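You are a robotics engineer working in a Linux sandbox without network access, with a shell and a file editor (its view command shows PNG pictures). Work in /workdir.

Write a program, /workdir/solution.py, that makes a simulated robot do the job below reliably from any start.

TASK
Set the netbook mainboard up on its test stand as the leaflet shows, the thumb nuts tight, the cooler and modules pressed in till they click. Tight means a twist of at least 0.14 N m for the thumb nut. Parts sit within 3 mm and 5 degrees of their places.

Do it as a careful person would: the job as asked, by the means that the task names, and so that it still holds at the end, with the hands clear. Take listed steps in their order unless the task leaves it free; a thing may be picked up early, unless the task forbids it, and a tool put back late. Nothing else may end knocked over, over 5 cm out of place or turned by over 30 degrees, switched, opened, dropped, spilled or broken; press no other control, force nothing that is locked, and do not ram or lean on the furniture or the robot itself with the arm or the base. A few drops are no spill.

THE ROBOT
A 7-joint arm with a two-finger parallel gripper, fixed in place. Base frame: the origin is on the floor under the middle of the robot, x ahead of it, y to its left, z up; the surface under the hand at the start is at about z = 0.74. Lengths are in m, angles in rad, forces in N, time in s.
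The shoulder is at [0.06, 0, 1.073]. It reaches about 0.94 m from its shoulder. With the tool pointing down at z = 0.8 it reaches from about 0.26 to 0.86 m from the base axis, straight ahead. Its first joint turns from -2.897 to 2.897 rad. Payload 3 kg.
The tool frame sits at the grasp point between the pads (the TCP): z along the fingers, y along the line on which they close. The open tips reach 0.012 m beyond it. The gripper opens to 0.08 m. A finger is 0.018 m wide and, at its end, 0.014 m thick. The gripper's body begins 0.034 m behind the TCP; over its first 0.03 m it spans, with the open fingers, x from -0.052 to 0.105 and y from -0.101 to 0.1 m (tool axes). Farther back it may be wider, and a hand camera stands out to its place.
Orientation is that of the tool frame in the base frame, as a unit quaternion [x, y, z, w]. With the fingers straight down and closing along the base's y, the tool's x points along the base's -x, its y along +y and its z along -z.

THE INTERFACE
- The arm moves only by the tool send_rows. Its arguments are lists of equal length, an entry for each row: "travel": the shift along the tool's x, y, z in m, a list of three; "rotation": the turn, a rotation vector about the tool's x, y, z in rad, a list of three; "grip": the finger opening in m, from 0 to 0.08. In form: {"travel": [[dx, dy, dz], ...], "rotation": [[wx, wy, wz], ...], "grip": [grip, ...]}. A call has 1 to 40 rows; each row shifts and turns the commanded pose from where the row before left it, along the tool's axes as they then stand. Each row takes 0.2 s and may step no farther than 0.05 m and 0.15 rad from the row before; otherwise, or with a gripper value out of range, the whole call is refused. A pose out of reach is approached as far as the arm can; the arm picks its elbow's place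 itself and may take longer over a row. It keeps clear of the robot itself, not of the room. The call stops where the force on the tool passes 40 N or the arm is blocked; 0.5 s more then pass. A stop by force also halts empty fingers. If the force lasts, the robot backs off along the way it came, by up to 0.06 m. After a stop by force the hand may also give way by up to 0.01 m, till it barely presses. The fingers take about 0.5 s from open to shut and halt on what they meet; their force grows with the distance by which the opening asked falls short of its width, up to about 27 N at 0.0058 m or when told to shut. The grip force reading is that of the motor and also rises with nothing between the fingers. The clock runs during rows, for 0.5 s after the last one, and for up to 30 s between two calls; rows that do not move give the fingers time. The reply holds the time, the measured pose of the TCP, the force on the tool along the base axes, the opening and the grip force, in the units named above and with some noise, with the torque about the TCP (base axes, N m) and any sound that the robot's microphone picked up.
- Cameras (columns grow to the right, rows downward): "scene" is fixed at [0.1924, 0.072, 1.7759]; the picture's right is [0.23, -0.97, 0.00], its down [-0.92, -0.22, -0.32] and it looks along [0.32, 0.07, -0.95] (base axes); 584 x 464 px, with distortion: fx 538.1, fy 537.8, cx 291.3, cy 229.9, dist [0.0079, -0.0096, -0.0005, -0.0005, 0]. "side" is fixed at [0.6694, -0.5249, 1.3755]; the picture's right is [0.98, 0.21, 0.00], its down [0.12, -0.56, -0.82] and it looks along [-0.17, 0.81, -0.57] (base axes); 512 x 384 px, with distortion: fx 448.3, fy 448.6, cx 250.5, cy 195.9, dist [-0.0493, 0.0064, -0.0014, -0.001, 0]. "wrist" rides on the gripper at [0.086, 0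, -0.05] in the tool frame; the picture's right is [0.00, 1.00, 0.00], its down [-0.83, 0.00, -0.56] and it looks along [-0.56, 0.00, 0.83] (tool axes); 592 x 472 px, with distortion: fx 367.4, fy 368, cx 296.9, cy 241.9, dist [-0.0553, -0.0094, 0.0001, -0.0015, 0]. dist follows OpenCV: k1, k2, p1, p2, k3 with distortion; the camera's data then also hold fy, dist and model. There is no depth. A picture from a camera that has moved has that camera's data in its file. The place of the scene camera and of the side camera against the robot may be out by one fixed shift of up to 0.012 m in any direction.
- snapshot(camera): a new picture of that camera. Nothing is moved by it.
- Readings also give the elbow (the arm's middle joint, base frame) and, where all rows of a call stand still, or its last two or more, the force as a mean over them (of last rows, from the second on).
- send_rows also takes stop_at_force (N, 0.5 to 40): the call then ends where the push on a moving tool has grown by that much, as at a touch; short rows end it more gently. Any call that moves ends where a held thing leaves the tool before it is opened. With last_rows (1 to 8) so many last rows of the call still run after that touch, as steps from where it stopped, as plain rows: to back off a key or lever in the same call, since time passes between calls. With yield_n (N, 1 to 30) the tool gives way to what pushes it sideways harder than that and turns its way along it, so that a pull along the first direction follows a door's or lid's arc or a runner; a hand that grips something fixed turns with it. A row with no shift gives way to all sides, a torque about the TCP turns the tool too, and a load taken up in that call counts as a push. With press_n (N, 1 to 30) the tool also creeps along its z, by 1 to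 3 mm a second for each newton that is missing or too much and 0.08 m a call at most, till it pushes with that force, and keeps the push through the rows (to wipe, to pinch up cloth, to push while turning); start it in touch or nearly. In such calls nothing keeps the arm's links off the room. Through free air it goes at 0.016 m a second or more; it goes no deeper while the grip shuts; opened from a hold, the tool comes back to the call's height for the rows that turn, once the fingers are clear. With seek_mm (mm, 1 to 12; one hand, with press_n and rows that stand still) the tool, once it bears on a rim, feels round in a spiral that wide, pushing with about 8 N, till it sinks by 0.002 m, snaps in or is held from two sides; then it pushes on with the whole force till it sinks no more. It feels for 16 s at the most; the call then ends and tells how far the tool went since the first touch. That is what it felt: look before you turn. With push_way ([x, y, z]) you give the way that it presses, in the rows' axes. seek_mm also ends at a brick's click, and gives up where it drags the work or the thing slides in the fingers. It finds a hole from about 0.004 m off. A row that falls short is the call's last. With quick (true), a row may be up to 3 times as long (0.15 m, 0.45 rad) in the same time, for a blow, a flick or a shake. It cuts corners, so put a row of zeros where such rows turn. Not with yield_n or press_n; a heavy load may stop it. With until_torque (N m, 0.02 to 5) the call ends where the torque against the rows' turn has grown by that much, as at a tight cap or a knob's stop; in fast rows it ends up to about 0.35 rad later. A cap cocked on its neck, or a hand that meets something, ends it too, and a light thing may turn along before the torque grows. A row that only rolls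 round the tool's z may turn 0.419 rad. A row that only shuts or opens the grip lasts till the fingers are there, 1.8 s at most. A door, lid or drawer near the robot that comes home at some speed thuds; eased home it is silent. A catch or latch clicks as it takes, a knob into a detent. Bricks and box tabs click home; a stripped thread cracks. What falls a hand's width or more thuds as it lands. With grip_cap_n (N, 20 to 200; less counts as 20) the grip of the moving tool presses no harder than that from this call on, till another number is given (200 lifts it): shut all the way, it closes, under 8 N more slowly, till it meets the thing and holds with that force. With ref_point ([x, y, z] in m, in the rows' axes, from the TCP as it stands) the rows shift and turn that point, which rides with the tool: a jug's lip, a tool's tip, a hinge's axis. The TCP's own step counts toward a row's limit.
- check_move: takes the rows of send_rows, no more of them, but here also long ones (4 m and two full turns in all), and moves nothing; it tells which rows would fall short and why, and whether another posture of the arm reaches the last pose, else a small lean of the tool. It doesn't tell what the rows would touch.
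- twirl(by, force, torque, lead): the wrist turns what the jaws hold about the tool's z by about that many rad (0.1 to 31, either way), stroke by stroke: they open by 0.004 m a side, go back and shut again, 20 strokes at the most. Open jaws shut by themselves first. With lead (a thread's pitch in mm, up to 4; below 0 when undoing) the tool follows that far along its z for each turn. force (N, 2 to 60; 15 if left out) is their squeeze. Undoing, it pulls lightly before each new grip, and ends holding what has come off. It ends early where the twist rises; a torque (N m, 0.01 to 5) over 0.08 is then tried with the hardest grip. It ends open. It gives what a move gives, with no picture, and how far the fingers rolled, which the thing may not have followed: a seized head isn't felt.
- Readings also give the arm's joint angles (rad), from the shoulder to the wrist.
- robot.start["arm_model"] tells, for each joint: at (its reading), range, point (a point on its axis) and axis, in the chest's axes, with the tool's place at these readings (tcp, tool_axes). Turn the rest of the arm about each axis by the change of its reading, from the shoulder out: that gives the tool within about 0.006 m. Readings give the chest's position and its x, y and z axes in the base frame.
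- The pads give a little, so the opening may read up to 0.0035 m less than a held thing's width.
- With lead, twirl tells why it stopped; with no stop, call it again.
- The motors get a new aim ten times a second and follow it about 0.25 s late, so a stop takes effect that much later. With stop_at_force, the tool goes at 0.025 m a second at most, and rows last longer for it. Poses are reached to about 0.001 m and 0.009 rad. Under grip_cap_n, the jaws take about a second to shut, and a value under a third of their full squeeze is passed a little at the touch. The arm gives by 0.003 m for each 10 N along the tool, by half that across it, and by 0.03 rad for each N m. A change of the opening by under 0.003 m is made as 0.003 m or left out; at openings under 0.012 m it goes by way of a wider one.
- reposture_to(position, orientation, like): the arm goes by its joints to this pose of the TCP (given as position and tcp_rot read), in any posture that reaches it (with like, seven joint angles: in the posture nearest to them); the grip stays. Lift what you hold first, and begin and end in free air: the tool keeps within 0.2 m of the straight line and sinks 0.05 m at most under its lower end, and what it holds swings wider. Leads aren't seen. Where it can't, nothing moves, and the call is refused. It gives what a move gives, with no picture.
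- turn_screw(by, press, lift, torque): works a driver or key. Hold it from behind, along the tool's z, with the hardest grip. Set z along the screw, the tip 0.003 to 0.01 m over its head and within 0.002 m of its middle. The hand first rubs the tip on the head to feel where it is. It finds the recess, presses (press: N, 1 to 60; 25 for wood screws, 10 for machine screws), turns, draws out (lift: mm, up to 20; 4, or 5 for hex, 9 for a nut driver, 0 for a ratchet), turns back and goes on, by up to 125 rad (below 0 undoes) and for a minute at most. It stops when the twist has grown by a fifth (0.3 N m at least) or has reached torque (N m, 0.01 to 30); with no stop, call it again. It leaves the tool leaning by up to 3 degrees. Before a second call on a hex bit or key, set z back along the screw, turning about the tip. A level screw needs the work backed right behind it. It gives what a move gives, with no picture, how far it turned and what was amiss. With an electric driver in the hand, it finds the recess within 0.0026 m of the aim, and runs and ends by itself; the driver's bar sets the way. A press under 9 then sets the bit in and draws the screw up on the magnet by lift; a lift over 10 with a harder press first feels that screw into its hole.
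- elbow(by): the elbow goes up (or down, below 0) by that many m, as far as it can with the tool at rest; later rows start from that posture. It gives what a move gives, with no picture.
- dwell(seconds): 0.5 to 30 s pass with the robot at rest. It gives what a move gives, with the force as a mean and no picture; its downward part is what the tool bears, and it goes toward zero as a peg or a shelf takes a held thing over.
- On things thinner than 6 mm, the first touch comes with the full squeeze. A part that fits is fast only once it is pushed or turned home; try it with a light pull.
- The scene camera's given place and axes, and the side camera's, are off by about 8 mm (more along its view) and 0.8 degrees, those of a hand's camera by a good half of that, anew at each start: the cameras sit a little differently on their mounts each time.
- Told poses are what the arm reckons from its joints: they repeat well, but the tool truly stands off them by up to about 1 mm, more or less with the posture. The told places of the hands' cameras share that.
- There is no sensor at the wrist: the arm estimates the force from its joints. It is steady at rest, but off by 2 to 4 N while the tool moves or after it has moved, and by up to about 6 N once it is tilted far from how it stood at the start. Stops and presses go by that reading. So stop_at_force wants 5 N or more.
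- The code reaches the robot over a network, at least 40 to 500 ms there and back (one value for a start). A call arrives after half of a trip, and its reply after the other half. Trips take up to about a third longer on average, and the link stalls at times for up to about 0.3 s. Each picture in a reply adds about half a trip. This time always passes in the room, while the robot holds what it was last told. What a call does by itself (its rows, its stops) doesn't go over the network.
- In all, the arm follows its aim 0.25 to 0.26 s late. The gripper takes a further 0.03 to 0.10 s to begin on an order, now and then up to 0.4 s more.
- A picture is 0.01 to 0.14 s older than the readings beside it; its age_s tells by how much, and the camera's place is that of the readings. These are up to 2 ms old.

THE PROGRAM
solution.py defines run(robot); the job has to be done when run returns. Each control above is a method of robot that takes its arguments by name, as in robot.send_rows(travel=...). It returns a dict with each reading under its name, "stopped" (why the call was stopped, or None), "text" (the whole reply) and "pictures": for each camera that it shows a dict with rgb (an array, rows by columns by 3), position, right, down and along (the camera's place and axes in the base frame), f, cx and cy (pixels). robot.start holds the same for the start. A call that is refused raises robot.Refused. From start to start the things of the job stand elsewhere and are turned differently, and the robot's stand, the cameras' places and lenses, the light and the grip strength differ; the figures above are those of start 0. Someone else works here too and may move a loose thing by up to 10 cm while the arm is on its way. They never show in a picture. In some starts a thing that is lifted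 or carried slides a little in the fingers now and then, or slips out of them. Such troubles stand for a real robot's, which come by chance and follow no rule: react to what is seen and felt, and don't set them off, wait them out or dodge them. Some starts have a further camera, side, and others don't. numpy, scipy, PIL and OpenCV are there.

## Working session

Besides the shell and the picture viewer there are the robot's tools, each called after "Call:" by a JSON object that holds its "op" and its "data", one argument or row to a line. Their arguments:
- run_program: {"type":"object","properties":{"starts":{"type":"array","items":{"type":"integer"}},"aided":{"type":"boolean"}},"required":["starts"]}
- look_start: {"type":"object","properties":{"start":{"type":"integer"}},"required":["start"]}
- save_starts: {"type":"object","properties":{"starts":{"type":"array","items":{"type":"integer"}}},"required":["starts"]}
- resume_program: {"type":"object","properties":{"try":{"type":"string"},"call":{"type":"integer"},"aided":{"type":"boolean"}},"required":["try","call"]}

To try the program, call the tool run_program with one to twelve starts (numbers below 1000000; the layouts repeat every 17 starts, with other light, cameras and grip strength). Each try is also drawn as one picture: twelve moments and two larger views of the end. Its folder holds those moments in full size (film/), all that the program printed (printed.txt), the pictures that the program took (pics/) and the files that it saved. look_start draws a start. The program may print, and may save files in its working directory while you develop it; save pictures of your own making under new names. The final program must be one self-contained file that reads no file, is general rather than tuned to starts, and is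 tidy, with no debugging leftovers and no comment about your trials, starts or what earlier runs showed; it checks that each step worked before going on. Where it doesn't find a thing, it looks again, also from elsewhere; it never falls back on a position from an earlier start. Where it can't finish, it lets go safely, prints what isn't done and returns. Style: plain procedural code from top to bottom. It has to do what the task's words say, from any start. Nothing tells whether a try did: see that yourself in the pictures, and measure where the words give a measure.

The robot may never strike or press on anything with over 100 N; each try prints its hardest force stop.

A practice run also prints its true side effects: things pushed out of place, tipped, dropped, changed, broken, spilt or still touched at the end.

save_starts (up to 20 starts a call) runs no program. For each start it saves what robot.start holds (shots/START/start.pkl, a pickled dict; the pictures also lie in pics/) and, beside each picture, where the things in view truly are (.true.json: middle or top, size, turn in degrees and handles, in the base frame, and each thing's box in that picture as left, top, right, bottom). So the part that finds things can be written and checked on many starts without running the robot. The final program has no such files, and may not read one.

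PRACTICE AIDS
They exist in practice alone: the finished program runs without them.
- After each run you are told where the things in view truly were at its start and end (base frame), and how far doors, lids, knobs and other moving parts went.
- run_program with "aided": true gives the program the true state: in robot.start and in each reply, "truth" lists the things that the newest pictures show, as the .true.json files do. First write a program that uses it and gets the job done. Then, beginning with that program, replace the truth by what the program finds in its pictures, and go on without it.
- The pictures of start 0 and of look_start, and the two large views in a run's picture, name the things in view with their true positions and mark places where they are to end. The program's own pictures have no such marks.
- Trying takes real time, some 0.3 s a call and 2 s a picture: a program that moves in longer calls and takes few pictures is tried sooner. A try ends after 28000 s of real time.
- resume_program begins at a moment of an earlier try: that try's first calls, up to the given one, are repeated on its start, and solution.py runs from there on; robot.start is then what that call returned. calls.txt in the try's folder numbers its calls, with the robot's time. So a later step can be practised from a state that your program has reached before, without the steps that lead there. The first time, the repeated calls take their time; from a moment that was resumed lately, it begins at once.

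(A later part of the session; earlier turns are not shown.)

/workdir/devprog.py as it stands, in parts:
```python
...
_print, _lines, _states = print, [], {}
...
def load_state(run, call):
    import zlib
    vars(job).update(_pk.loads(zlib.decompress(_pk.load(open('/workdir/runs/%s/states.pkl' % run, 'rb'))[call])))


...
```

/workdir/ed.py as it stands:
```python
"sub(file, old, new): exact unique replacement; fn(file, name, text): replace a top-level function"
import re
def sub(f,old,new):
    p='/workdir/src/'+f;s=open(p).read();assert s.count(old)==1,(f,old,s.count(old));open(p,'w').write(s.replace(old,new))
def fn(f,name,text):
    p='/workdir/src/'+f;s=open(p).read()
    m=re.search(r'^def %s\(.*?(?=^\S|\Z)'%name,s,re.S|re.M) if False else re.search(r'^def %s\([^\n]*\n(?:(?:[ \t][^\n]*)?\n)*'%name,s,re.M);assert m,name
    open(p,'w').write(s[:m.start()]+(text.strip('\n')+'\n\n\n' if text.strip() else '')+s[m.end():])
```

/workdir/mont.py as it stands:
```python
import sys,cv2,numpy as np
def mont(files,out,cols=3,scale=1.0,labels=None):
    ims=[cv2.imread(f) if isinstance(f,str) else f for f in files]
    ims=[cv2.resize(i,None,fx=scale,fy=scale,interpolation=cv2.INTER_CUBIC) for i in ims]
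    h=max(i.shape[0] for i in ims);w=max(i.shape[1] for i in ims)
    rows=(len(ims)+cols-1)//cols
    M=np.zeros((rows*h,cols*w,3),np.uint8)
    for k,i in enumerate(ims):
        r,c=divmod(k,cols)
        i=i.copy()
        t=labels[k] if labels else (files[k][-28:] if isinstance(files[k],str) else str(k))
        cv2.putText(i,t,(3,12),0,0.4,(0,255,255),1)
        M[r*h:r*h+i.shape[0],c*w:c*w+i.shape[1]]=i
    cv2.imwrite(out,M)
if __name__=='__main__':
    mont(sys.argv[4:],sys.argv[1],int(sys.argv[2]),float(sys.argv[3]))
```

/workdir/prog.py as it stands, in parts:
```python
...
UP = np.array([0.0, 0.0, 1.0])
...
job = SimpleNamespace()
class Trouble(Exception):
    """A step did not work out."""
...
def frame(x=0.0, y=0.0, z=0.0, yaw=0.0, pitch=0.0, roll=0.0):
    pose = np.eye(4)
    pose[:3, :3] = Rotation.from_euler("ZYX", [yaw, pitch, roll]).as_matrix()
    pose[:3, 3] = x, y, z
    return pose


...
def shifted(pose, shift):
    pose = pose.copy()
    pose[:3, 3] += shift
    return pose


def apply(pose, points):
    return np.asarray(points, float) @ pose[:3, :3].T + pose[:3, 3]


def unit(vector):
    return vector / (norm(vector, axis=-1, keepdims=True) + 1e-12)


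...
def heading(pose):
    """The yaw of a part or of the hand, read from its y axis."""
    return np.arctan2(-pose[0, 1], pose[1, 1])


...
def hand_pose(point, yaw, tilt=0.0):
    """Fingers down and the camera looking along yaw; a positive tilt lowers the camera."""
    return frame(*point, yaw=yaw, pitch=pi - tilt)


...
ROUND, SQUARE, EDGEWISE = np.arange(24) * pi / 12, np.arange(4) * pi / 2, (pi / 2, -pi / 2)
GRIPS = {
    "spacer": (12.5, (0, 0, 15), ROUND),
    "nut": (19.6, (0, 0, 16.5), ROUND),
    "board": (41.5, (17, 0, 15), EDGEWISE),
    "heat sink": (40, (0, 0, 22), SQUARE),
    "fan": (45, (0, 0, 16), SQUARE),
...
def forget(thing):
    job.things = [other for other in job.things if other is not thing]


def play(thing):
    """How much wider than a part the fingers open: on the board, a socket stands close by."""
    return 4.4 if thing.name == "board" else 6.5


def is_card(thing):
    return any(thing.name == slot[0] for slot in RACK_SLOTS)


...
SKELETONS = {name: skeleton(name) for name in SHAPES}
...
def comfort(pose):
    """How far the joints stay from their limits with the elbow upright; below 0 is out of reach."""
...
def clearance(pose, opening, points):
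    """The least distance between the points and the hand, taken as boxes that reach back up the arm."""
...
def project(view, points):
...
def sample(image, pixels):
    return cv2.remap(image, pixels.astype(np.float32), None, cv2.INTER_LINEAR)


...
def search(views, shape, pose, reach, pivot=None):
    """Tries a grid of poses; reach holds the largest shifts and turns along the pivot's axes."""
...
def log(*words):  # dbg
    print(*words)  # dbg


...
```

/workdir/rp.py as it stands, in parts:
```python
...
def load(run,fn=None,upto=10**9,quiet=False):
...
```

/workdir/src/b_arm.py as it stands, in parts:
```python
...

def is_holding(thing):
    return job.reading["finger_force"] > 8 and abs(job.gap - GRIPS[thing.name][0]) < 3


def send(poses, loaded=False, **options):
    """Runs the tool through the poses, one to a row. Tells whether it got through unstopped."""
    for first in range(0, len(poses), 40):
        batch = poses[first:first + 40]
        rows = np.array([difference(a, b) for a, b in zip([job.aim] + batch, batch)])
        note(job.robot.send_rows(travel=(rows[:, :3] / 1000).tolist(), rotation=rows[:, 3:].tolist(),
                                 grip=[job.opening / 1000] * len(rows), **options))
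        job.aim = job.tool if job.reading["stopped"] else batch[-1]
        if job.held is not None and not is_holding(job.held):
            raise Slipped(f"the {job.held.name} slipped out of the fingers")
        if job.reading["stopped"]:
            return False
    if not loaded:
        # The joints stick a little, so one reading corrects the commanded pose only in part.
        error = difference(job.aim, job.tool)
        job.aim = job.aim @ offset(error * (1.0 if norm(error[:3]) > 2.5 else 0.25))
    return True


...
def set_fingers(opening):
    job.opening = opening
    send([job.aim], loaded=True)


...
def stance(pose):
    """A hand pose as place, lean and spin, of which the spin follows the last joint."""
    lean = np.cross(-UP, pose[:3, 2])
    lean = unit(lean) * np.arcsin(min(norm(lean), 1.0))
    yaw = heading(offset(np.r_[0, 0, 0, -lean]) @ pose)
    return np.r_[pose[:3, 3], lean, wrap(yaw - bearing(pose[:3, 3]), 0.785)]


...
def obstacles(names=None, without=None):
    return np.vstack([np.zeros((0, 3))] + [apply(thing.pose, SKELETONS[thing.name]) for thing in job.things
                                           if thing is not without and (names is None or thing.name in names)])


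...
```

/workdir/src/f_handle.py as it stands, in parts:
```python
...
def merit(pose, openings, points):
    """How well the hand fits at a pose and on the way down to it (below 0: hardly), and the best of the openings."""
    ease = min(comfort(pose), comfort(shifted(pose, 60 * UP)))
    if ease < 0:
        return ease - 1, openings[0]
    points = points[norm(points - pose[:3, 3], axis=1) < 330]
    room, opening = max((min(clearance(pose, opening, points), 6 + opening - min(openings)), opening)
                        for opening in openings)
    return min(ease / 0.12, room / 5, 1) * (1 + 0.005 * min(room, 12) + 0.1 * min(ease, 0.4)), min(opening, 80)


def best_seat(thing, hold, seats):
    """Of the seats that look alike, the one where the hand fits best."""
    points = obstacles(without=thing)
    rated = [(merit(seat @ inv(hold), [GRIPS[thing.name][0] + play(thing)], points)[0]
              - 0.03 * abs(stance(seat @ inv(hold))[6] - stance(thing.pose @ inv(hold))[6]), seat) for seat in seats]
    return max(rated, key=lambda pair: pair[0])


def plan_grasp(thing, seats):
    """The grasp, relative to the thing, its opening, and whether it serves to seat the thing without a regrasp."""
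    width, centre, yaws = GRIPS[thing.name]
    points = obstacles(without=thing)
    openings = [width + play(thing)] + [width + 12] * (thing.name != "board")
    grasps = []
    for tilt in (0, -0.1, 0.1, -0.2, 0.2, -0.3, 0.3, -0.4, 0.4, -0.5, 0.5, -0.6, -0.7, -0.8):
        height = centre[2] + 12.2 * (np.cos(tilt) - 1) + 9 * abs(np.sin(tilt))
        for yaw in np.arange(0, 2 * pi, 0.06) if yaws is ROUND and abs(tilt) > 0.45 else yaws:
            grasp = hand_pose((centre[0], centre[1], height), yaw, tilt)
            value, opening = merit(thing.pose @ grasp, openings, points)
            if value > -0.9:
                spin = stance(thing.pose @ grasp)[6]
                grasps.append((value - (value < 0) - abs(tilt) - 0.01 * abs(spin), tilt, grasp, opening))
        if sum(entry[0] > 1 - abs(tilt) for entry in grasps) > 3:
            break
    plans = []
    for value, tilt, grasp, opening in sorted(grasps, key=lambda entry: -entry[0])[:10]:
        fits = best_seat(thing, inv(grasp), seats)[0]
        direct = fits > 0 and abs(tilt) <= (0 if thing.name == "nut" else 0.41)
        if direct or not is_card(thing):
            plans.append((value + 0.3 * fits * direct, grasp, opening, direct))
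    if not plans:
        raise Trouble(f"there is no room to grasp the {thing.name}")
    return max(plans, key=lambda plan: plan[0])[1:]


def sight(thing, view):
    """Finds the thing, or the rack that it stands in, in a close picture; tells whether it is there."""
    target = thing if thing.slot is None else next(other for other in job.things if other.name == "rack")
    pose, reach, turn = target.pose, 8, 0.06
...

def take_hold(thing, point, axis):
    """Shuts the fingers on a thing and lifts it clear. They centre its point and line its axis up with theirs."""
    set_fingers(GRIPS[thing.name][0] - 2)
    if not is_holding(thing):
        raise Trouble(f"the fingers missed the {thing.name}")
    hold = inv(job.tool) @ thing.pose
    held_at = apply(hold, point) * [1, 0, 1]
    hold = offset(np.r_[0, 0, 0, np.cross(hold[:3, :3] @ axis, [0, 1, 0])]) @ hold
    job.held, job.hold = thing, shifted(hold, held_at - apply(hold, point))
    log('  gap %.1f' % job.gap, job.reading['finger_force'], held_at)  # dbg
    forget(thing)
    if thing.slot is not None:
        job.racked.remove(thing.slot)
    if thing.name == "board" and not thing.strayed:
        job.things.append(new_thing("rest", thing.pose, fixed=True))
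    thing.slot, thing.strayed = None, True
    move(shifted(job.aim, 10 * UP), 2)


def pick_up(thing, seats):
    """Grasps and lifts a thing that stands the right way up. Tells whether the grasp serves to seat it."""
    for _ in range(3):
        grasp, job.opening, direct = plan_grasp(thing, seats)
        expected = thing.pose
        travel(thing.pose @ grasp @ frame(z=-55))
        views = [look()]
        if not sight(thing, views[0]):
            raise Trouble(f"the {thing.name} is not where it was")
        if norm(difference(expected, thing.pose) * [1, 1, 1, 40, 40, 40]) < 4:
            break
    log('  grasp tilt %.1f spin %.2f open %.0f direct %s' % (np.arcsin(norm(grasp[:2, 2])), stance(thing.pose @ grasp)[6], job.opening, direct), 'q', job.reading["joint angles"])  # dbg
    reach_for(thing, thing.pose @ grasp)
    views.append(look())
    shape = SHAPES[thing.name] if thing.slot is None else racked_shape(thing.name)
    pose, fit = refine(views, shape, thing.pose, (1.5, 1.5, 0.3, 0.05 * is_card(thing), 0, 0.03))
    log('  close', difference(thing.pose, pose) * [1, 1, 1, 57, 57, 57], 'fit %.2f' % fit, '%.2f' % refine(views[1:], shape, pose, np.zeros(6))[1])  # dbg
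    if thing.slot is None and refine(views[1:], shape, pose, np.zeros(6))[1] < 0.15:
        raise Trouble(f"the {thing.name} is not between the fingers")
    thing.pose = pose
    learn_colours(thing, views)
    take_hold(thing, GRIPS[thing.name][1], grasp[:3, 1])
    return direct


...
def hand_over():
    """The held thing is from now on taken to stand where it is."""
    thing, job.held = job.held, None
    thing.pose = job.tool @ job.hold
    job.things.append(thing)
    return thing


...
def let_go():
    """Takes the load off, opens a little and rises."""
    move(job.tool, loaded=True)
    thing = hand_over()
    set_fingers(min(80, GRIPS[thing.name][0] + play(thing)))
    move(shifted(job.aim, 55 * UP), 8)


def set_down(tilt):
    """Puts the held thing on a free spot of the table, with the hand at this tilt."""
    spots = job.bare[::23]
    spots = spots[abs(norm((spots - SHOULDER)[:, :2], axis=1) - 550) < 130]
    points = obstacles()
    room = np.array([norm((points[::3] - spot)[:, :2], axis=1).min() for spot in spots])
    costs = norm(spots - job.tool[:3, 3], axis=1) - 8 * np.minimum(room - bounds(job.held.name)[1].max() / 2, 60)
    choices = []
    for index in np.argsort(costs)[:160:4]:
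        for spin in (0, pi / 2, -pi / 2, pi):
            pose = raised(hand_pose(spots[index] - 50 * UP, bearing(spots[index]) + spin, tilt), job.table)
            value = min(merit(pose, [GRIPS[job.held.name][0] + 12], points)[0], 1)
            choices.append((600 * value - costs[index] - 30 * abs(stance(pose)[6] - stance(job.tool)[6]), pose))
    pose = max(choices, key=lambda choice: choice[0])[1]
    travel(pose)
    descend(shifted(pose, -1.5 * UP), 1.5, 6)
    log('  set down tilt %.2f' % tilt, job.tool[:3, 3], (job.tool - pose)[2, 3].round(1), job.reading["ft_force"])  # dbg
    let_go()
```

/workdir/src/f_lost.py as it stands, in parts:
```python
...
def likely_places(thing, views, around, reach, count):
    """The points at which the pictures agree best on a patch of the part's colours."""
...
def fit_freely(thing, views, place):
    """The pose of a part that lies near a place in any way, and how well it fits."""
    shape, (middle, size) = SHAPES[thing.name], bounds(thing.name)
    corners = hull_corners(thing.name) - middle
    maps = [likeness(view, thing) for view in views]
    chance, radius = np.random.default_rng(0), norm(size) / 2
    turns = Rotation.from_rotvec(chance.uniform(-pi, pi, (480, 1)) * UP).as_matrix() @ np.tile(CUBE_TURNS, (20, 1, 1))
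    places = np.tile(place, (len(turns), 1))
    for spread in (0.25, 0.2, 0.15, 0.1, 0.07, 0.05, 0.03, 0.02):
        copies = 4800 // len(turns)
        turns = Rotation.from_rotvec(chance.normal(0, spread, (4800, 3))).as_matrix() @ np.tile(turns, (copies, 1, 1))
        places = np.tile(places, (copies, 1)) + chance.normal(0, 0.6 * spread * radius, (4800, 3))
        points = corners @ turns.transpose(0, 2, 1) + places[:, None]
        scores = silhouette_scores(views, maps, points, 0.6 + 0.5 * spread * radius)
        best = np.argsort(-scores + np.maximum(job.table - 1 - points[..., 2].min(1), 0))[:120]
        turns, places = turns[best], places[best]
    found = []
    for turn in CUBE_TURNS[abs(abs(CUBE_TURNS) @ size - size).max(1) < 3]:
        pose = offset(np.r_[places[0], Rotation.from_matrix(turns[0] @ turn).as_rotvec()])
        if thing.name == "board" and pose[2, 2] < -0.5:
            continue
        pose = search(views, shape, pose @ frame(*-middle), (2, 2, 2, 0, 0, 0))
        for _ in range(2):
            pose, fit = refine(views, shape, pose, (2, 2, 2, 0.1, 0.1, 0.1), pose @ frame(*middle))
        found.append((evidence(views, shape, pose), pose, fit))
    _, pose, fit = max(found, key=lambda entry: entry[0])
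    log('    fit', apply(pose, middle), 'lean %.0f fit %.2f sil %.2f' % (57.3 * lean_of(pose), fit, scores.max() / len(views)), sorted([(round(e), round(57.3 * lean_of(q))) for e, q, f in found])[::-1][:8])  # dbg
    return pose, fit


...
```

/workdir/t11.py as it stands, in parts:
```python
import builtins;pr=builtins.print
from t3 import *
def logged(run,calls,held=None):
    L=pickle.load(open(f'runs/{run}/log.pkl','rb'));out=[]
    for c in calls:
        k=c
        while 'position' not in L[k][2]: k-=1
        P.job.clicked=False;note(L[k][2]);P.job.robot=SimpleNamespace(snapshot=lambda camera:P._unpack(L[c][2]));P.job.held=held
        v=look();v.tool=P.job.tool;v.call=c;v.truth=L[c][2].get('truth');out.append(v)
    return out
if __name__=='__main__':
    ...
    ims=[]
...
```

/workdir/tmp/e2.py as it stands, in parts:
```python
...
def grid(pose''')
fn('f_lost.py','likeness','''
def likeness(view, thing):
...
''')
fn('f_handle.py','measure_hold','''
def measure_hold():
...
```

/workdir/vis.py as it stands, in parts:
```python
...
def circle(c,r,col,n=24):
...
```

View /workdir/tmp/a.png

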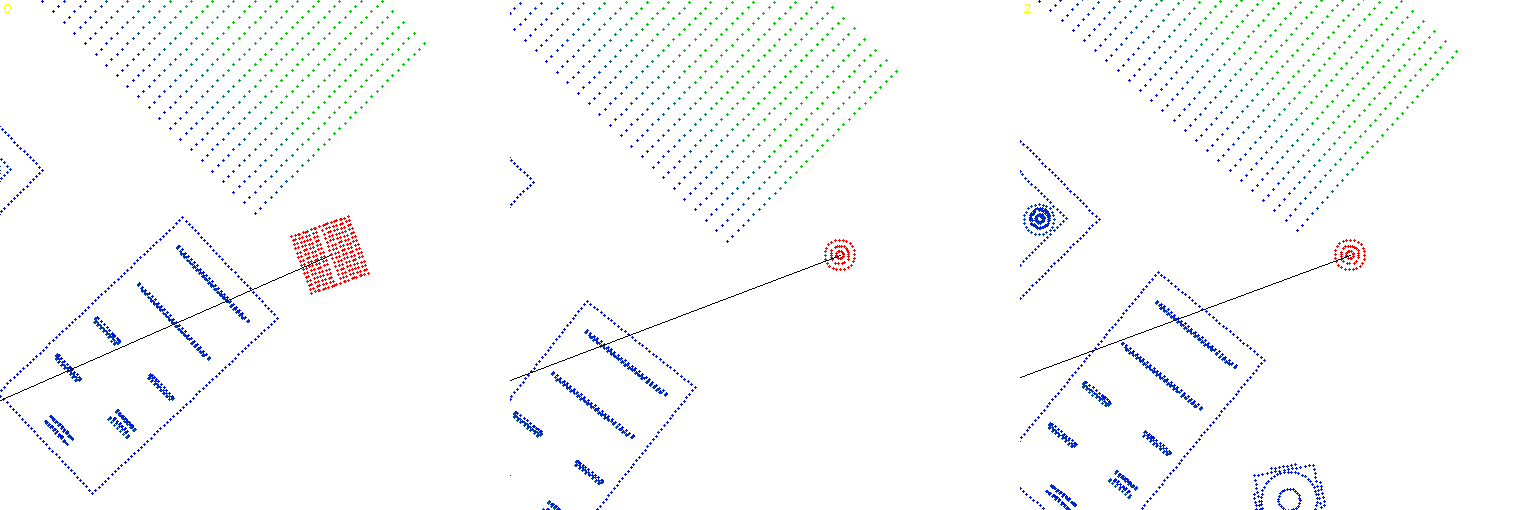

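```bash
cd /workdir; grep -h -A32 -m1 "^board t" runs/026_start53/out.txt | cut -c1-175; echo; grep -h -A36 -m1 "^board t" runs/026_start57/out.txt | cut -c1-175; grep -h -B4 -A3 "not between" runs/026*/out.txt | cut -c1-150
```

```text
board t 215 call 141
  sight board [-0.1  0.2  0.   0.   0.  -0.1] fit 0.56
  grasp tilt 0.0 spin 0.49 open 46 direct True q [1.049, 0.387, -0.201, 2.251, 0.148, 0.517, -0.588]
  close [-0.2  0.2 -0.6  0.   0.  -0. ] fit 0.58 0.57
  gap 41.3 20.7 [-0.4 -0.   0. ]
  hold near [ 0.1  0.6  0.2 -0.2  0.1  0.1] 1013 far [ 0.  -0.6 -2.8] 829  call 151
Trying again: the board slipped out of the fingers.
  at call 153 [609.8 331.2 790.5]
    place [613.6 337.8 750. ] 0.54
    place [487.6 385.8 742. ] 0.09
    place [707.6 233.8 762. ] 0.02
    place [615.6 337.8 750. ] 0.5
    fit [596.9 346.4 759.2] lean 2 fit 0.35 sil 0.48 [(587, 2), (361, 2)]
board t 280 call 174
  sight board [-0.7  0.8  0.  -0.  -0.  -0.7] fit 0.31
  grasp tilt 0.0 spin 0.23 open 46 direct True q [0.738, 0.609, -0.211, 1.868, 0.257, 0.672, -0.428]
Trying again: the hand was blocked on its way to the board.
    place [614.9 339.4 750. ] 0.54
    place [488.9 387.4 742. ] 0.09
    place [706.9 237.4 762. ] 0.02
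    place [616.9 339.4 750. ] 0.5
    fit [597.7 343.7 765.6] lean 0 fit 0.59 sil 0.44 [(1158, 0), (825, 0)]
board t 339 call 201
  seated [0.2 0.1 0.  0.  0.  0.3] fit 0.50
nut t 349 call 205
  colour [0. 0. 0.] 1.03
  sight nut [-0.  -0.3  0.   0.   0.  -0. ] fit 0.53
  grasp tilt 0.0 spin 0.26 open 32 direct True q [0.749, 0.939, -0.236, 1.272, 0.229, 0.953, -0.37]
  close [-0.1 -0.4 -0.8  0.   0.   0.5] fit 0.52 0.51
  gap 19.4 20.1 [ 0.  -0.   0.6]
  hold near [ 0.7  0.5 -0.3  0.1 -0.5 -0. ] 169 far [ 0.8 -0.4 -0.4] 169  call 217
  lower err [-0.2  0.9] end [0.5 0.  4. ] F [-2.4, 0.4, -0.6] True
  twirl [ 0.  -0.7 15.9] 3.3 6.004 31  None

board t 194 call 131
  sight board [ 0.1 -0.2  0.   0.   0.  -0.1] fit 0.45
  grasp tilt 0.0 spin -0.68 open 46 direct True q [0.955, 0.497, 0.028, 2.04, -0.023, 0.606, 0.695]
  close [ 0.1  0.2 -0.7  0.   0.  -0. ] fit 0.48 0.47
  gap 41.4 19.8 [ 0.2 -0.   0.1]
Trying again: the board slipped out of the fingers.
  at call 138 [574.5 365.2 797.5]
    place [574.3 375.1 750.8] 0.57
    place [460.3 447.1 742.8] 0.04
    place [452.3 267.1 742.8] 0.0
    place [576.3 375.1 750.8] 0.52
    fit [561.5 380.7 759.9] lean 2 fit 0.34 sil 0.41 [(573, 2), (448, 2)]
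board t 248 call 157
  sight board [-0.9  0.   0.  -0.  -0.   0.1] fit 0.27
  grasp tilt 0.0 spin 0.17 open 46 direct True q [0.841, 0.588, -0.236, 1.906, 0.271, 0.663, -0.358]
Trying again: the hand was blocked on its way to the board.
    place [574.9 375.3 750.8] 0.57
    place [460.9 447.3 742.8] 0.04
    place [450.9 271.3 742.8] 0.0
    place [576.9 375.3 750.8] 0.52
    fit [562.9 378.6 765.4] lean 1 fit 0.35 sil 0.41 [(602, 1), (566, 3)]
board t 304 call 182
  sight board [-2.3 -0.3  0.   0.   0.   0.2] fit 0.25
  grasp tilt 0.0 spin 0.12 open 46 direct True q [0.949, 0.59, -0.291, 1.922, 0.295, 0.66, -0.312]
Trying again: the hand was blocked on its way to the board.
    place [574.7 375.2 750.8] 0.57
    place [460.7 447.2 742.8] 0.04
    place [454.7 267.2 742.8] 0.0
    place [576.7 375.2 750.8] 0.52
    fit [563.  378.5 767. ] lean 0 fit 0.54 sil 0.42 [(1046, 0), (743, 0)]
board t 365 call 211
  seated [-0.1  0.9  0.   0.   0.   0.1] fit 0.50
nut t 375 call 215
  colour [0. 0. 0.] 1.05
  sight nut [0.  0.2 0.  0.  0.  0. ] fit 0.50
  grasp tilt 0.0 spin -0.15 open 32 direct True q [1.042, 0.318, -0.344, 2.395, 0.244, 0.457, -0.026]
  close [-0.3  0.1  0.3  0.   0.  -0.1] fit 0.52 0.51
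  colour [0. 0. 0.] 0.93
  sight spacer [ 0.1 -0.3  0.   0.   0.  -0. ] fit 0.62
  grasp tilt 0.0 spin 0.00 open 24 direct True q [1.004, 0.134, 0.136, 2.669, -0.045, 0.34, 0.03]
  close [ 0.  0. -0.  0.  0.  0.] fit 0.29 0.06
Trying again: the spacer is not between the fingers.
  leaflet [-73. 181.  -8.] -1.0 match 0.50 fit 0.46
  board [-235.   21.   16.] -0.0 match 0.57 fit 0.54
  rack [227.   8.  -8.] 4.0 match 0.83 fit 0.50
--
  colour [0. 0. 0.] 1.01
  sight nut [-0.  -0.2 -0.  -0.  -0.   0. ] fit 0.53
  grasp tilt 0.0 spin 0.05 open 32 direct True q [0.684, 0.361, -0.073, 2.293, 0.099, 0.476, -0.129]
  close [-0.  -0.2  0.3  0.  -0.  -0.3] fit 0.31 0.14
Trying again: the nut is not between the fingers.
    place [450.3 227.9 742. ] 0.63
    place [566.3 235.9 747. ] 0.1
    place [472.3 239.9 762. ] 0.08
--
  colour [ 0. -1.  0.] 0.86
  sight spacer [-0.3 -0.9  0.   0.   0.   0. ] fit 0.57
  grasp tilt 0.0 spin -0.01 open 24 direct True q [0.955, 0.918, -0.225, 1.307, 0.222, 0.939, -0.105]
  close [-0.1 -0.   0.1  0.   0.   0.1] fit 0.26 0.05
Trying again: the spacer is not between the fingers.
  leaflet [ -0. 199.  -8.] -1.0 match 0.50 fit 0.44
  board [-217.  -58.   16.] 31.0 match 0.72 fit 0.44
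  rack [191.  11.  -8.] 0.0 match 0.76 fit 0.42
```

```bash
cd /workdir && cat > tmp/e1.py <<'E'
import sys; sys.path.insert(0,'/workdir')
from ed import *
# width as state
sub('b_arm.py','''def is_holding(thing):
    return job.reading["finger_force"] > 8 and abs(job.gap - GRIPS[thing.name][0]) < 3''','''def is_holding():
    return job.reading["finger_force"] > 8 and abs(job.gap - job.width) < 3''')
sub('b_arm.py','not is_holding(job.held)','not is_holding()')
sub('f_handle.py','''def take_hold(thing, point, axis):''','''def take_hold(thing, point, axis, width):''')
sub('f_handle.py','''    set_fingers(GRIPS[thing.name][0] - 2)
    if not is_holding(thing):''','''    job.width = width
    set_fingers(width - 2)
    if not is_holding():''')
sub('f_handle.py','take_hold(thing, GRIPS[thing.name][1], grasp[:3, 1])','take_hold(thing, GRIPS[thing.name][1], grasp[:3, 1], GRIPS[thing.name][0])')
sub('f_handle.py','''    thing = hand_over()
    set_fingers(min(80, GRIPS[thing.name][0] + play(thing)))''','''    set_fingers(min(80, job.width + play(hand_over())))''')
sub('f_handle.py','[GRIPS[job.held.name][0] + 12]','[job.width + 12]')
fn('f_handle.py','plan_grasp','''
def plan_grasp(thing, seats):
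    """The grasp, relative to the thing, its opening, and whether it serves to seat the thing without a regrasp."""
    width, centre, yaws = GRIPS[thing.name]
    points = obstacles(without=thing)
    openings = np.array([width + play(thing)] + [width + 12] * (thing.name != "board"))
    # Where room is short, the hand may stand aside with its fingers wide: shutting them draws the part in.
    spare = 0 if is_card(thing) or thing.name == "board" else min(22, 40 - openings[0] / 2)
    ways = sorted((abs(tilt) + abs(aside) / 25, tilt, aside) for tilt in np.arange(-8, 6) / 10
                  for aside in np.unique(np.linspace(-spare, spare, 5)))
    grasps = []
    for cost, tilt, aside in ways:
        height = centre[2] + 12.2 * (np.cos(tilt) - 1) + 9 * abs(np.sin(tilt))
        for yaw in yaws:
            grasp = hand_pose((centre[0], centre[1], height), yaw, tilt) @ frame(y=aside)
            value, opening = merit(thing.pose @ grasp, openings + 2 * abs(aside), points)
            if value > -0.9:
                value -= 2 * (value < 0) + cost + 0.01 * abs(stance(thing.pose @ grasp)[6])
                grasps.append((value, grasp, opening, not aside and abs(tilt) <= (0 if thing.name == "nut" else 0.4)))
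        if sum(entry[0] > 1 - cost for entry in grasps) > 3:
            break
    plans = []
    for value, grasp, opening, plain in sorted(grasps, key=lambda entry: -entry[0])[:10]:
        fits = plain * max(0, best_seat(thing, inv(grasp), seats)[0])
        if fits or not is_card(thing):
            plans.append((value + 0.3 * fits, grasp, opening, fits > 0))
    if not plans:
        raise Trouble(f"there is no room to grasp the {thing.name}")
    return max(plans, key=lambda plan: plan[0])[1:]
''')
sub('f_lost.py','take_hold(thing, point, axis)','take_hold(thing, point, axis, width)')
E
python3 tmp/e1.py && ./build && cat > t10.py <<'E'
from t11 import *
import time
for run,c,name,place in (('026_start44',566,'heat sink',frame(-24,0,1.5)),('026_start57',527,'nut',frame(-66,-42)),('025_start43',451,'nut',frame(-66,-42))):
    load_state(run,c)
    th=[t for t in job.things if t.name==name and not t.fixed][0]
    t=time.time();g,o,d=plan_grasp(th,[job.board@place@frame(yaw=y) for y in GRIPS[name][2]]);pr(stance(th.pose@g),inv(g)[:3,3],o,d,merit(th.pose@g,[o],obstacles(without=th)),time.time()-t)
E
python3 t10.py; cat > t19.py <<'E'
from t11 import *
import time
def case(run,ck,end):
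    load_state(run,ck);L=pickle.load(open(f'runs/{run}/log.pkl','rb'))
    th=job.missing;forget(th)
    snaps=[k for k in range(ck,end) if L[k][0]=='snapshot'][-4:]
    V=logged(run,snaps);return th,V
if __name__=='__main__':
  for run,ck,end in (('026_start53',153,174),('026_start53',180,201),('026_start57',138,157),('026_start57',163,182),('025_start57',136,154)):
    S=pickle.load(open(f'runs/{run}/states.pkl','rb'));ck=max(k for k in S if k<end-8)
    th,V=case(run,ck,end);tr=[t for v in V for t in v.truth if 'mainboard' in t['name']][0]
    pr(run,ck,len(V),{k:tr[k] for k in tr if k not in('box','name')})
    t=time.time();pl=likely_places(th,V,np.r_[apply(th.pose,[0,0,0])[:2],750],110,1)[0];p,f=fit_freely(th,V,likely_places(th,V,pl,16,1)[0]);pr(P._lines[-1],time.time()-t)
E
python3 t19.py
```

```text
026_start53 153 4 {'centre': [0.598, 0.342, 0.767], 'size': [0.156, 0.108, 0.013], 'yaw': -45.0, 'tilt': 0, 'foot_top_z': [0.76, 0.773]}
    fit [597.1 346.2 757.9] lean 1 fit 0.34 sil 0.47 [(561, 1), (371, 2)] 2.7052886486053467
026_start53 178 4 {'centre': [0.598, 0.343, 0.767], 'size': [0.156, 0.108, 0.013], 'yaw': -45.0, 'tilt': 0, 'foot_top_z': [0.76, 0.773]}
    fit [597.7 343.7 765.6] lean 0 fit 0.59 sil 0.45 [(1158, 0), (825, 0)] 2.365009307861328
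026_start57 138 4 {'centre': [0.562, 0.378, 0.767], 'size': [0.156, 0.108, 0.013], 'yaw': -45.0, 'tilt': 0, 'foot_top_z': [0.76, 0.773]}
    fit [561.9 377.9 767. ] lean 0 fit 0.54 sil 0.41 [(1058, 0), (753, 0)] 2.663928270339966
026_start57 161 4 {'centre': [0.563, 0.379, 0.767], 'size': [0.156, 0.108, 0.013], 'yaw': -45.0, 'tilt': 0, 'foot_top_z': [0.76, 0.773]}
    fit [559.9 378.4 759.9] lean 2 fit 0.33 sil 0.43 [(535, 2), (458, 2)] 2.5530502796173096
025_start57 136 4 {'centre': [0.48, 0.439, 0.768], 'size': [0.156, 0.108, 0.013], 'yaw': -58.0, 'tilt': 15, 'foot_top_z': [0.743, 0.793]}
    fit [480.3 438.8 767.9] lean 15 fit 0.51 sil 0.68 [(973, 15), (659, 15)] 2.3805034160614014Traceback (most recent call last):
  File "/workdir/t10.py", line 6, in <module>
    t=time.time();g,o,d=plan_grasp(th,[job.board@place@frame(yaw=y) for y in GRIPS[name][2]]);pr(stance(th.pose@g),inv(g)[:3,3],o,d,merit(th.pose@g,[o],obstacles(without=th)),time.time()-t)
                        ~~~~~~~~~~^^^^^^^^^^^^^^^^^^^^^^^^^^^^^^^^^^^^^^^^^^^^^^^^^^^^^^^^^^^
  File "/workdir/devprog.py", line 867, in plan_grasp
    raise Trouble(f"there is no room to grasp the {thing.name}")
devprog.Trouble: there is no room to grasp the heat sink
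```

```bash
cd /workdir && cat > t10.py <<'E'
from t11 import *
load_state('026_start44',566);name='heat sink'
th=[t for t in job.things if t.name==name and not t.fixed][0]
for tilt in (-.4,-.5,-.6,-.7,-.8):
  for aside in (-16.7,0,16.7):
    for yaw in SQUARE:
        pose=th.pose@hand_pose((0,0,22+12.2*(np.cos(tilt)-1)+9*abs(np.sin(tilt))),yaw,tilt)@frame(y=aside)
        e=min(comfort(pose),comfort(shifted(pose,60*UP)))
        if e>-.05:
            o=[]
            for n in ('leaflet','rack','memory module'):
                q=obstacles([n]);q=q[norm(q-pose[:3,3],axis=1)<170];c=[clearance(pose,46.5+2*abs(aside),p[None]) for p in q];k=np.argmin(c);o.append('%s %.1f %s'%(n[:4],c[k],apply(inv(pose),q[k])))
            pr(tilt,aside,'%.2f %.2f'%(stance(pose)[6],e),*o)
E
python3 t10.py
```

```text
-0.4 -16.7 3.05 0.23 leaf -16.1 [  7.9 -81.6 -54.6] rack 32.6 [-65.3   3.8 -11.8] memo 11.7 [-62.4  29.3 -36.6]
-0.4 0 3.07 0.26 leaf -12.8 [  4.3 -87.1 -46.8] rack 32.6 [-65.3 -12.9 -11.8] memo 8.8 [-58.1  23.3 -34.7]
-0.4 16.7 3.09 0.27 leaf -9.4 [ 12.2 -85.7 -43.4] rack 32.6 [-66.5  19.5 -12.3] memo 8.8 [-58.1   6.6 -34.7]
-0.5 -16.7 3.05 0.41 leaf -13.9 [  5.1 -79.5 -47.9] rack 26.3 [-66.1  -1.7 -19.2] memo 6.8 [-59.6  26.6 -42.9]
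-0.5 0 3.07 0.43 leaf -11.9 [  8.8 -87.1 -45.9] rack 26.3 [-66.1 -18.4 -19.2] memo 2.4 [-54.4  23.3 -40.1]
-0.5 16.7 3.09 0.45 leaf -7.7 [ 16.3 -85.7 -41.8] rack 26.3 [-65.   19.5 -18.6] memo 2.4 [-54.4   6.6 -40.1]
-0.6 -16.7 3.05 0.53 leaf -13.5 [  6.2 -88.5 -49.5] rack 19.7 [-63.9  -1.7 -25.6] memo 2.6 [-55.1  26.6 -48.6]
-0.6 0 3.07 0.55 leaf -10.6 [ 13.3 -87.1 -44.6] rack 19.7 [-63.9 -18.4 -25.6] memo -1.8 [-51.2  20.6 -45.9]
-0.6 16.7 3.09 0.54 leaf -7.2 [ 16.8 -94.8 -42.2] rack 19.7 [-65.2  20.7 -26.5] memo -2.8 [-50.2   6.6 -45.2]
-0.7 -16.7 3.05 0.25 leaf -12.9 [ 11.1 -88.5 -48.6] rack 12.9 [-61.   -1.7 -31.9] memo -1.2 [-51.8  21.2 -55.4]
-0.7 0 3.07 0.27 leaf -8.0 [  5.4 -94.  -42.1] rack 12.9 [-61.  -18.4 -31.9] memo -5.7 [-47.3  17.9 -51.6]
-0.7 16.7 3.09 0.23 leaf -3.1 [ 20.9 -94.8 -40.4] rack 13.0 [-62.2  20.7 -32.9] memo -7.6 [-45.4   6.6 -50. ]
```

```bash
cd /workdir && cat > tmp/e1.py <<'E'
import sys; sys.path.insert(0,'/workdir')
from ed import *
sub('b_arm.py','''abs(job.gap - job.width) < 3''','''job.gap > 5''')
sub('f_handle.py','''    job.width = width
    set_fingers(width - 2)
    if not is_holding():''','''    set_fingers(width - 2)
    if not is_holding() or job.gap > width * (1.42 if GRIPS[thing.name][2] is SQUARE else 1) + 3:''')
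sub('f_handle.py','''min(80, job.width + play(hand_over()))''','''min(80, job.gap + 0.3 + play(hand_over()))''')
sub('f_handle.py','[job.width + 12]','[job.gap + 12]')
sub('f_handle.py','''GRIPS[thing.name][0])
    return direct''','''GRIPS[thing.name][0])
    return direct and (is_card(thing) or job.gap < GRIPS[thing.name][0] + 3)''')
sub('f_handle.py','''0.1 * min(ease, 0.4)), min(opening, 80)''','''0.1 * min(ease, 0.4)), opening''')
fn('f_handle.py','plan_grasp','''
def possible_grasps(thing):
    """Grasps of an upright thing, each with its worth, its opening and whether it is a plain one. Where room is short,
    the hand may stand aside or askew with its fingers wide: shutting them draws the part in."""
    width, centre, yaws = GRIPS[thing.name]
    points = obstacles(without=thing)
    asides = (0,) if yaws is EDGEWISE else (0, -8, 8, -16, 16, -24, 24)
    skews = (0, -0.25, 0.25, -0.5, 0.5, pi / 4) if yaws is SQUARE else (0,)
    ways = sorted((abs(tilt) + abs(aside) / 25 + 2 * abs(skew), tilt, aside, skew)
                  for tilt in np.arange(-8, 6) / 10 for aside in asides for skew in skews)
    grasps = []
    for cost, tilt, aside, skew in ways:
        span = width * (np.cos(skew) + abs(np.sin(skew))) + 2 * abs(aside)
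        openings = [span + play(thing)] + [min(span + 12, 80)] * (thing.name != "board")
        height = centre[2] + 12.2 * (np.cos(tilt) - 1) + 9 * abs(np.sin(tilt))
        plain = not aside and not skew and abs(tilt) <= (0 if thing.name == "nut" else 0.4)
        for yaw in yaws if openings[0] <= 80 else ():
            grasp = hand_pose((centre[0], centre[1], height), yaw + skew, tilt) @ frame(y=aside)
            value, opening = merit(thing.pose @ grasp, openings, points)
            if value > -0.9:
                value -= 2 * (value < 0) + cost + 0.01 * abs(stance(thing.pose @ grasp)[6])
                grasps.append((value, grasp, opening, plain))
        if sum(entry[0] > 1 - cost for entry in grasps) > 3:
            break
    return sorted(grasps, key=lambda entry: -entry[0])


def plan_grasp(thing, seats):
    """The grasp, relative to the thing, its opening, and whether it serves to seat the thing without a regrasp."""
    plans = []
    for value, grasp, opening, plain in possible_grasps(thing)[:10]:
        fits = plain * max(0, best_seat(thing, inv(grasp), seats)[0])
        if fits or not is_card(thing):
            plans.append((value + 0.3 * fits, grasp, opening, fits > 0))
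    if not plans:
        raise Trouble(f"there is no room to grasp the {thing.name}")
    return max(plans, key=lambda plan: plan[0])[1:]
''')
sub('f_lost.py','''pose @ frame(*-middle), (2, 2, 2, 0, 0, 0))
        for _ in range(2):
            pose, fit''','''pose @ frame(*-middle), (2, 2, 2, 0, 0, 0))
        for reach in (radius / 10, radius / 20):
            pose = search(views, shape, pose, (reach / 2, reach / 2, reach, 0, 0, 0)) if reach > 4 else pose
            pose, fit''')
E
python3 tmp/e1.py && ./build && cat > t10.py <<'E'
from t11 import *
import time
for run,c,name,place in (('026_start44',566,'heat sink',frame(-24,0,1.5)),('026_start57',527,'nut',frame(-66,-42)),('025_start43',451,'nut',frame(-66,-42))):
    load_state(run,c)
    th=[t for t in job.things if t.name==name and not t.fixed][0]
    t=time.time();g,o,d=plan_grasp(th,[job.board@place@frame(yaw=y) for y in GRIPS[name][2]]);pr(stance(th.pose@g),inv(g)[:3,3],heading(g),o,d,merit(th.pose@g,[o],obstacles(without=th)),time.time()-t)
E
python3 t10.py; python3 t19.py | grep fit
```

```text
[834.2 339.7 764.9   0.3  -0.4   0.    3.3] [-11.9  -0.   21.8] 1.8207963267948968 55.152655238606705 False (np.float64(0.4967913497346625), np.float64(55.152655238606705)) 0.5338737964630127
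    fit [597.2 343.3 766. ] lean 0 fit 0.59 sil 0.47 [(1159, 0), (826, 0)] 2.6296401023864746
    fit [597.7 343.7 765.6] lean 0 fit 0.59 sil 0.45 [(1158, 0), (825, 0)] 2.5242979526519775
    fit [561.9 377.9 767. ] lean 0 fit 0.54 sil 0.41 [(1058, 0), (753, 0)] 2.525407552719116
    fit [562.9 378.3 766.9] lean 0 fit 0.54 sil 0.43 [(1046, 0), (739, 0)] 2.502824544906616
    fit [480.3 438.8 767.9] lean 15 fit 0.51 sil 0.68 [(973, 15), (659, 15)] 2.4203648567199707Traceback (most recent call last):
  File "/workdir/t10.py", line 6, in <module>
    t=time.time();g,o,d=plan_grasp(th,[job.board@place@frame(yaw=y) for y in GRIPS[name][2]]);pr(stance(th.pose@g),inv(g)[:3,3],heading(g),o,d,merit(th.pose@g,[o],obstacles(without=th)),time.time()-t)
                        ~~~~~~~~~~^^^^^^^^^^^^^^^^^^^^^^^^^^^^^^^^^^^^^^^^^^^^^^^^^^^^^^^^^^^
  File "/workdir/devprog.py", line 875, in plan_grasp
    raise Trouble(f"there is no room to grasp the {thing.name}")
devprog.Trouble: there is no room to grasp the nut
```

```bash
cd /workdir && cat > t10.py <<'E'
from t11 import *
for run,c in (('026_start57',527),('025_start43',451)):
    load_state(run,c);name='nut'
    th=[t for t in job.things if t.name==name and not t.fixed][0];pts=obstacles(without=th);pts=pts[norm(pts-th.pose[:3,3],axis=1)<250];res=[]
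    for tilt in (-.5,-.55,-.6,-.65,-.7,-.75,-.8,.5,.55):
      for aside in (-26,-16,0,16,26):
        for yaw in np.arange(0,2*pi,.05):
            pose=th.pose@hand_pose((0,0,16.5+12.2*(np.cos(tilt)-1)+9*abs(np.sin(tilt))),yaw,tilt)@frame(y=aside)
            e=min(comfort(pose),comfort(shifted(pose,60*UP)))
            if e>-.1:
                r=clearance(pose,26+2*abs(aside),pts);res.append((min(e/.12,r/5),tilt,aside,stance(pose)[6],e,r,pose))
    res.sort(key=lambda r:-r[0])
    for r in res[:10]:
        c=[clearance(r[6],26+2*abs(r[2]),p[None]) for p in pts]
        pr('  %.2f tilt %.2f aside %.0f spin %.2f ease %.2f room %.1f'%r[:6],apply(inv(r[6]),pts[np.argmin(c)]))
    pr()
E
python3 t10.py
```

```text
  -0.48 tilt -0.80 aside 0 spin 3.63 ease -0.06 room 0.4 [ 24.4 -60.2 -34.2]
  -0.49 tilt -0.75 aside -16 spin 3.87 ease -0.05 room -2.4 [  5.5 -48.9 -15.7]
  -0.51 tilt -0.80 aside 0 spin 3.68 ease -0.06 room 3.2 [ 26.5 -60.5 -32.1]
  -0.52 tilt -0.70 aside -16 spin 3.87 ease -0.06 room -2.6 [  4.7 -48.9 -15.9]
  -0.54 tilt -0.75 aside 0 spin 3.68 ease -0.07 room 1.1 [ 24.8 -60.5 -33.3]
  -0.57 tilt -0.80 aside 0 spin 3.73 ease -0.07 room 6.2 [ 28.6 -60.7 -29.9]
  -0.61 tilt -0.75 aside -16 spin 3.92 ease -0.07 room -0.5 [  7.9 -49.1 -13.5]
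  -0.62 tilt -0.80 aside -16 spin 3.92 ease -0.07 room -0.3 [  8.6 -49.1 -13.2]
  -0.64 tilt -0.75 aside 0 spin 3.73 ease -0.08 room 4.1 [ 27.  -60.7 -31.2]
  -0.66 tilt -0.80 aside 16 spin 3.60 ease -0.08 room -1.7 [ 22.3 -75.8 -36.4]

  0.37 tilt -0.70 aside -26 spin 3.88 ease 0.05 room 1.9 [ 11.4 -39.   12.3]
  0.33 tilt -0.65 aside -26 spin 3.88 ease 0.04 room 2.4 [ 11.9 -39.   11.8]
  0.28 tilt -0.70 aside -26 spin -2.35 ease 0.03 room 4.9 [ 13.8 -38.1  14.4]
  0.12 tilt -0.70 aside 26 spin 3.28 ease 0.01 room 0.7 [ 24.4 -97.  -33.3]
  0.09 tilt -0.75 aside 26 spin 3.28 ease 0.01 room 2.8 [ 26.  -97.  -32.1]
  0.07 tilt -0.65 aside -26 spin -2.35 ease 0.01 room 4.5 [115.2   9.3 -40.3]
  -0.02 tilt -0.60 aside -26 spin 3.88 ease 0.01 room -0.1 [103.4   4.7 -42.1]
  -0.02 tilt -0.70 aside -26 spin -2.30 ease -0.00 room 7.9 [  7.1 -38.8  20.1]
  -0.03 tilt -0.65 aside -26 spin 3.83 ease 0.07 room -0.2 [  9.3 -39.7   9.8]
  -0.10 tilt -0.65 aside 26 spin 3.28 ease 0.05 room -0.5 [ 22.6 -97.  -34.5]
```

```bash
cd /workdir && cat > t10.py <<'E'
from t11 import *
run='026_start57';load_state(run,527);L=pickle.load(open(f'runs/{run}/log.pkl','rb'))
pr([{k:t[k] for k in t if k!='box'} for r in L[:60] for t in r[2].get('truth',[]) if 'leaf' in t['name'] or 'card' not in t['name'] and t['size'][0]>.3][:1])
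lf=[t for t in job.things if t.name=='leaflet'][0];pr(lf.pose[:3,3],np.degrees(heading(lf.pose)))
th=[t for t in job.things if t.name=='nut' and not t.fixed][0];pr(apply(inv(lf.pose),th.pose[:3,3]))
V=logged(run,[k for k in range(528,600) if L[k][0]=='snapshot']);ims=[]
corner=apply(lf.pose,(210,-40,0))
V.sort(key=lambda v:norm(project(v,corner)-[296,236])+norm(v.pose[:3,3]-corner))
for v in V[:3]:
    im=v.image[...,::-1].astype(np.uint8).copy();c=project(v,corner).astype(int);im=cv2.resize(im,None,fx=2,fy=2,interpolation=cv2.INTER_CUBIC)
    q=apply(lf.pose,SKELETONS['leaflet']);q=q[norm(q-corner,axis=1)<130]
    for p in project(v,q): cv2.circle(im,(int(2*p[0]),int(2*p[1])),1,(0,0,255),-1)
    im=cv2.copyMakeBorder(im,260,260,260,260,0);ims.append(im[2*c[1]:2*c[1]+520,2*c[0]:2*c[0]+520])
mont(ims,'tmp/a.png',3,1)
E
python3 t10.py
```

```text
[]
[683.  500.3 740.8] -44.841560246765276
[274.6   6.4   0. ]
```

View /workdir/tmp/a.png

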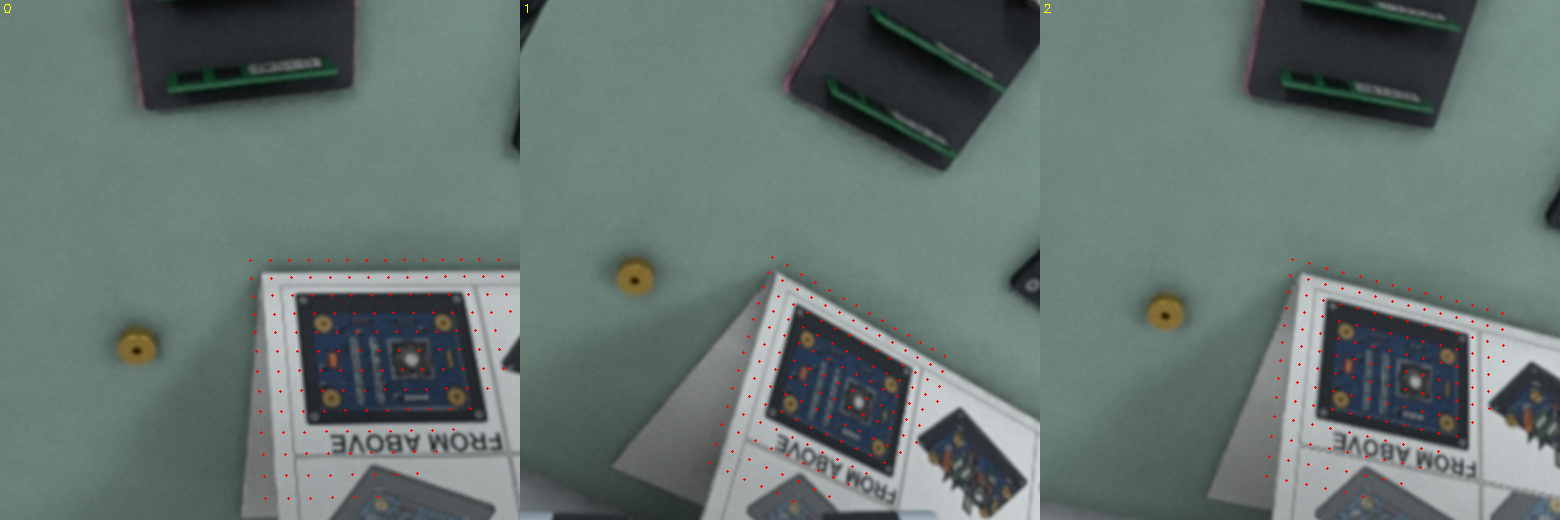

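```bash
cd /workdir && tail -n +41 t3.py | head; cat > t10.py <<'E'
from t11 import *
for run,ck,a,b in (('026_start57',527,528,620),('026_start44',566,567,660),('025_start43',451,452,540)):
    load_state(run,ck);L=pickle.load(open(f'runs/{run}/log.pkl','rb'))
    lf=[t for t in job.things if t.name=='leaflet'][0]
    V=logged(run,[k for k in range(a,b) if L[k][0]=='snapshot'])
    def lines(x):
        F=lf.pose@frame(x[0],x[1]-40,0,x[2]/200,roll=pi/3+x[4]/200);w=210+x[3]
        s=np.linspace(3,200,40)[:,None];t=np.linspace(-.98,.98,60)[:,None]
        return [(apply(F,[-w,0,0]+s*[0,1,0]),F[:3,1],-F[:3,0]),(apply(F,[w,0,0]+s*[0,1,0]),F[:3,1],F[:3,0]),(apply(F,t*[w,0,0]),F[:3,0],-F[:3,1])]
    x=np.zeros(5)
    for it,R in enumerate((12,8,4,3)):
        D=[]
        for v in V:
            g=cv2.GaussianBlur(v.image.mean(2),(0,0),.7)
            for j,(p,d,o) in enumerate(lines(x)):
                u=project(v,p);n=unit(project(v,p+d)-u)@[[0,1],[-1,0]];n*=np.sign(((project(v,p+o)-u)*n).sum(1))[:,None]
                ok=(sample(cv2.erode(v.free,np.ones((25,25)),borderValue=0),u[None])[0]>.99)&(apply(inv(v.pose),p)[:,2]>100)
                st=np.arange(-R,R+.1,.25)[:,None,None];pr_=sample(g,u+st*n);dd=-(pr_[4:]-pr_[:-4]);k=dd.argmax(0)
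                ok&=dd.max(0)>10
                D.append((v,j,ok,n,u+st[k+2,0]*n))
        def f(x):
            l=lines(x);return np.concatenate([((project(v,l[j][0])-q)*n).sum(1)[ok] for v,j,ok,n,q in D])
        x=least_squares(f,x,loss='cauchy',f_scale=1 if it<2 else .4).x
    pr(run,'dx dy dyaw*200 dw dang*200',x,np.median(abs(f(x))),len(f(x)),'angle',np.degrees(pi/3+x[4]/200))
E
python3 t10.py
```

```text
    return x
if __name__=='__main__':
    W=old('005_start0');V=old('006_start0');A=old('007_start0');B=old('008_start0');C=old('010_start0')
    ims=[]
    for name,vs,g,turn in (('spacer',[W[16]],frame(324,210,740),0),('nut',[W[16]],frame(387,205,740),0),('heat sink',[W[15]],frame(839,192,740,1.3),.3),('heat sink',[C[0]],frame(839,192,740,1.3),.3),('fan',[W[13]],frame(676,65,740,.54),.3),('fan',[C[7]],frame(676,65,740,.54),.3),('board',[W[0]],frame(296,436,764,-.19),.1),('rack',[W[7]],frame(600,142,740,-.62),.1)):
        p,s=locate(vs,SHAPES[name],g,10,turn);print(name,p[:3,3],np.degrees(heading(p)).round(1),round(s,2));ims.append(overlay(vs[0],SHAPES[name],p,450))
    mont(ims,'tmp/a.png',4,1)
026_start57 dx dy dyaw*200 dw dang*200 [0.3 5.3 0.8 0.5 6.4] 0.9704277857090069 1932 angle 61.83768985458389
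026_start44 dx dy dyaw*200 dw dang*200 [0.  4.9 0.  0.4 5.7] 0.8490609885805036 1695 angle 61.64238223143641
025_start43 dx dy dyaw*200 dw dang*200 [0.3 5.2 1.  0.3 6.5] 0.7503394726449413 1761 angle 61.85493778718672
```

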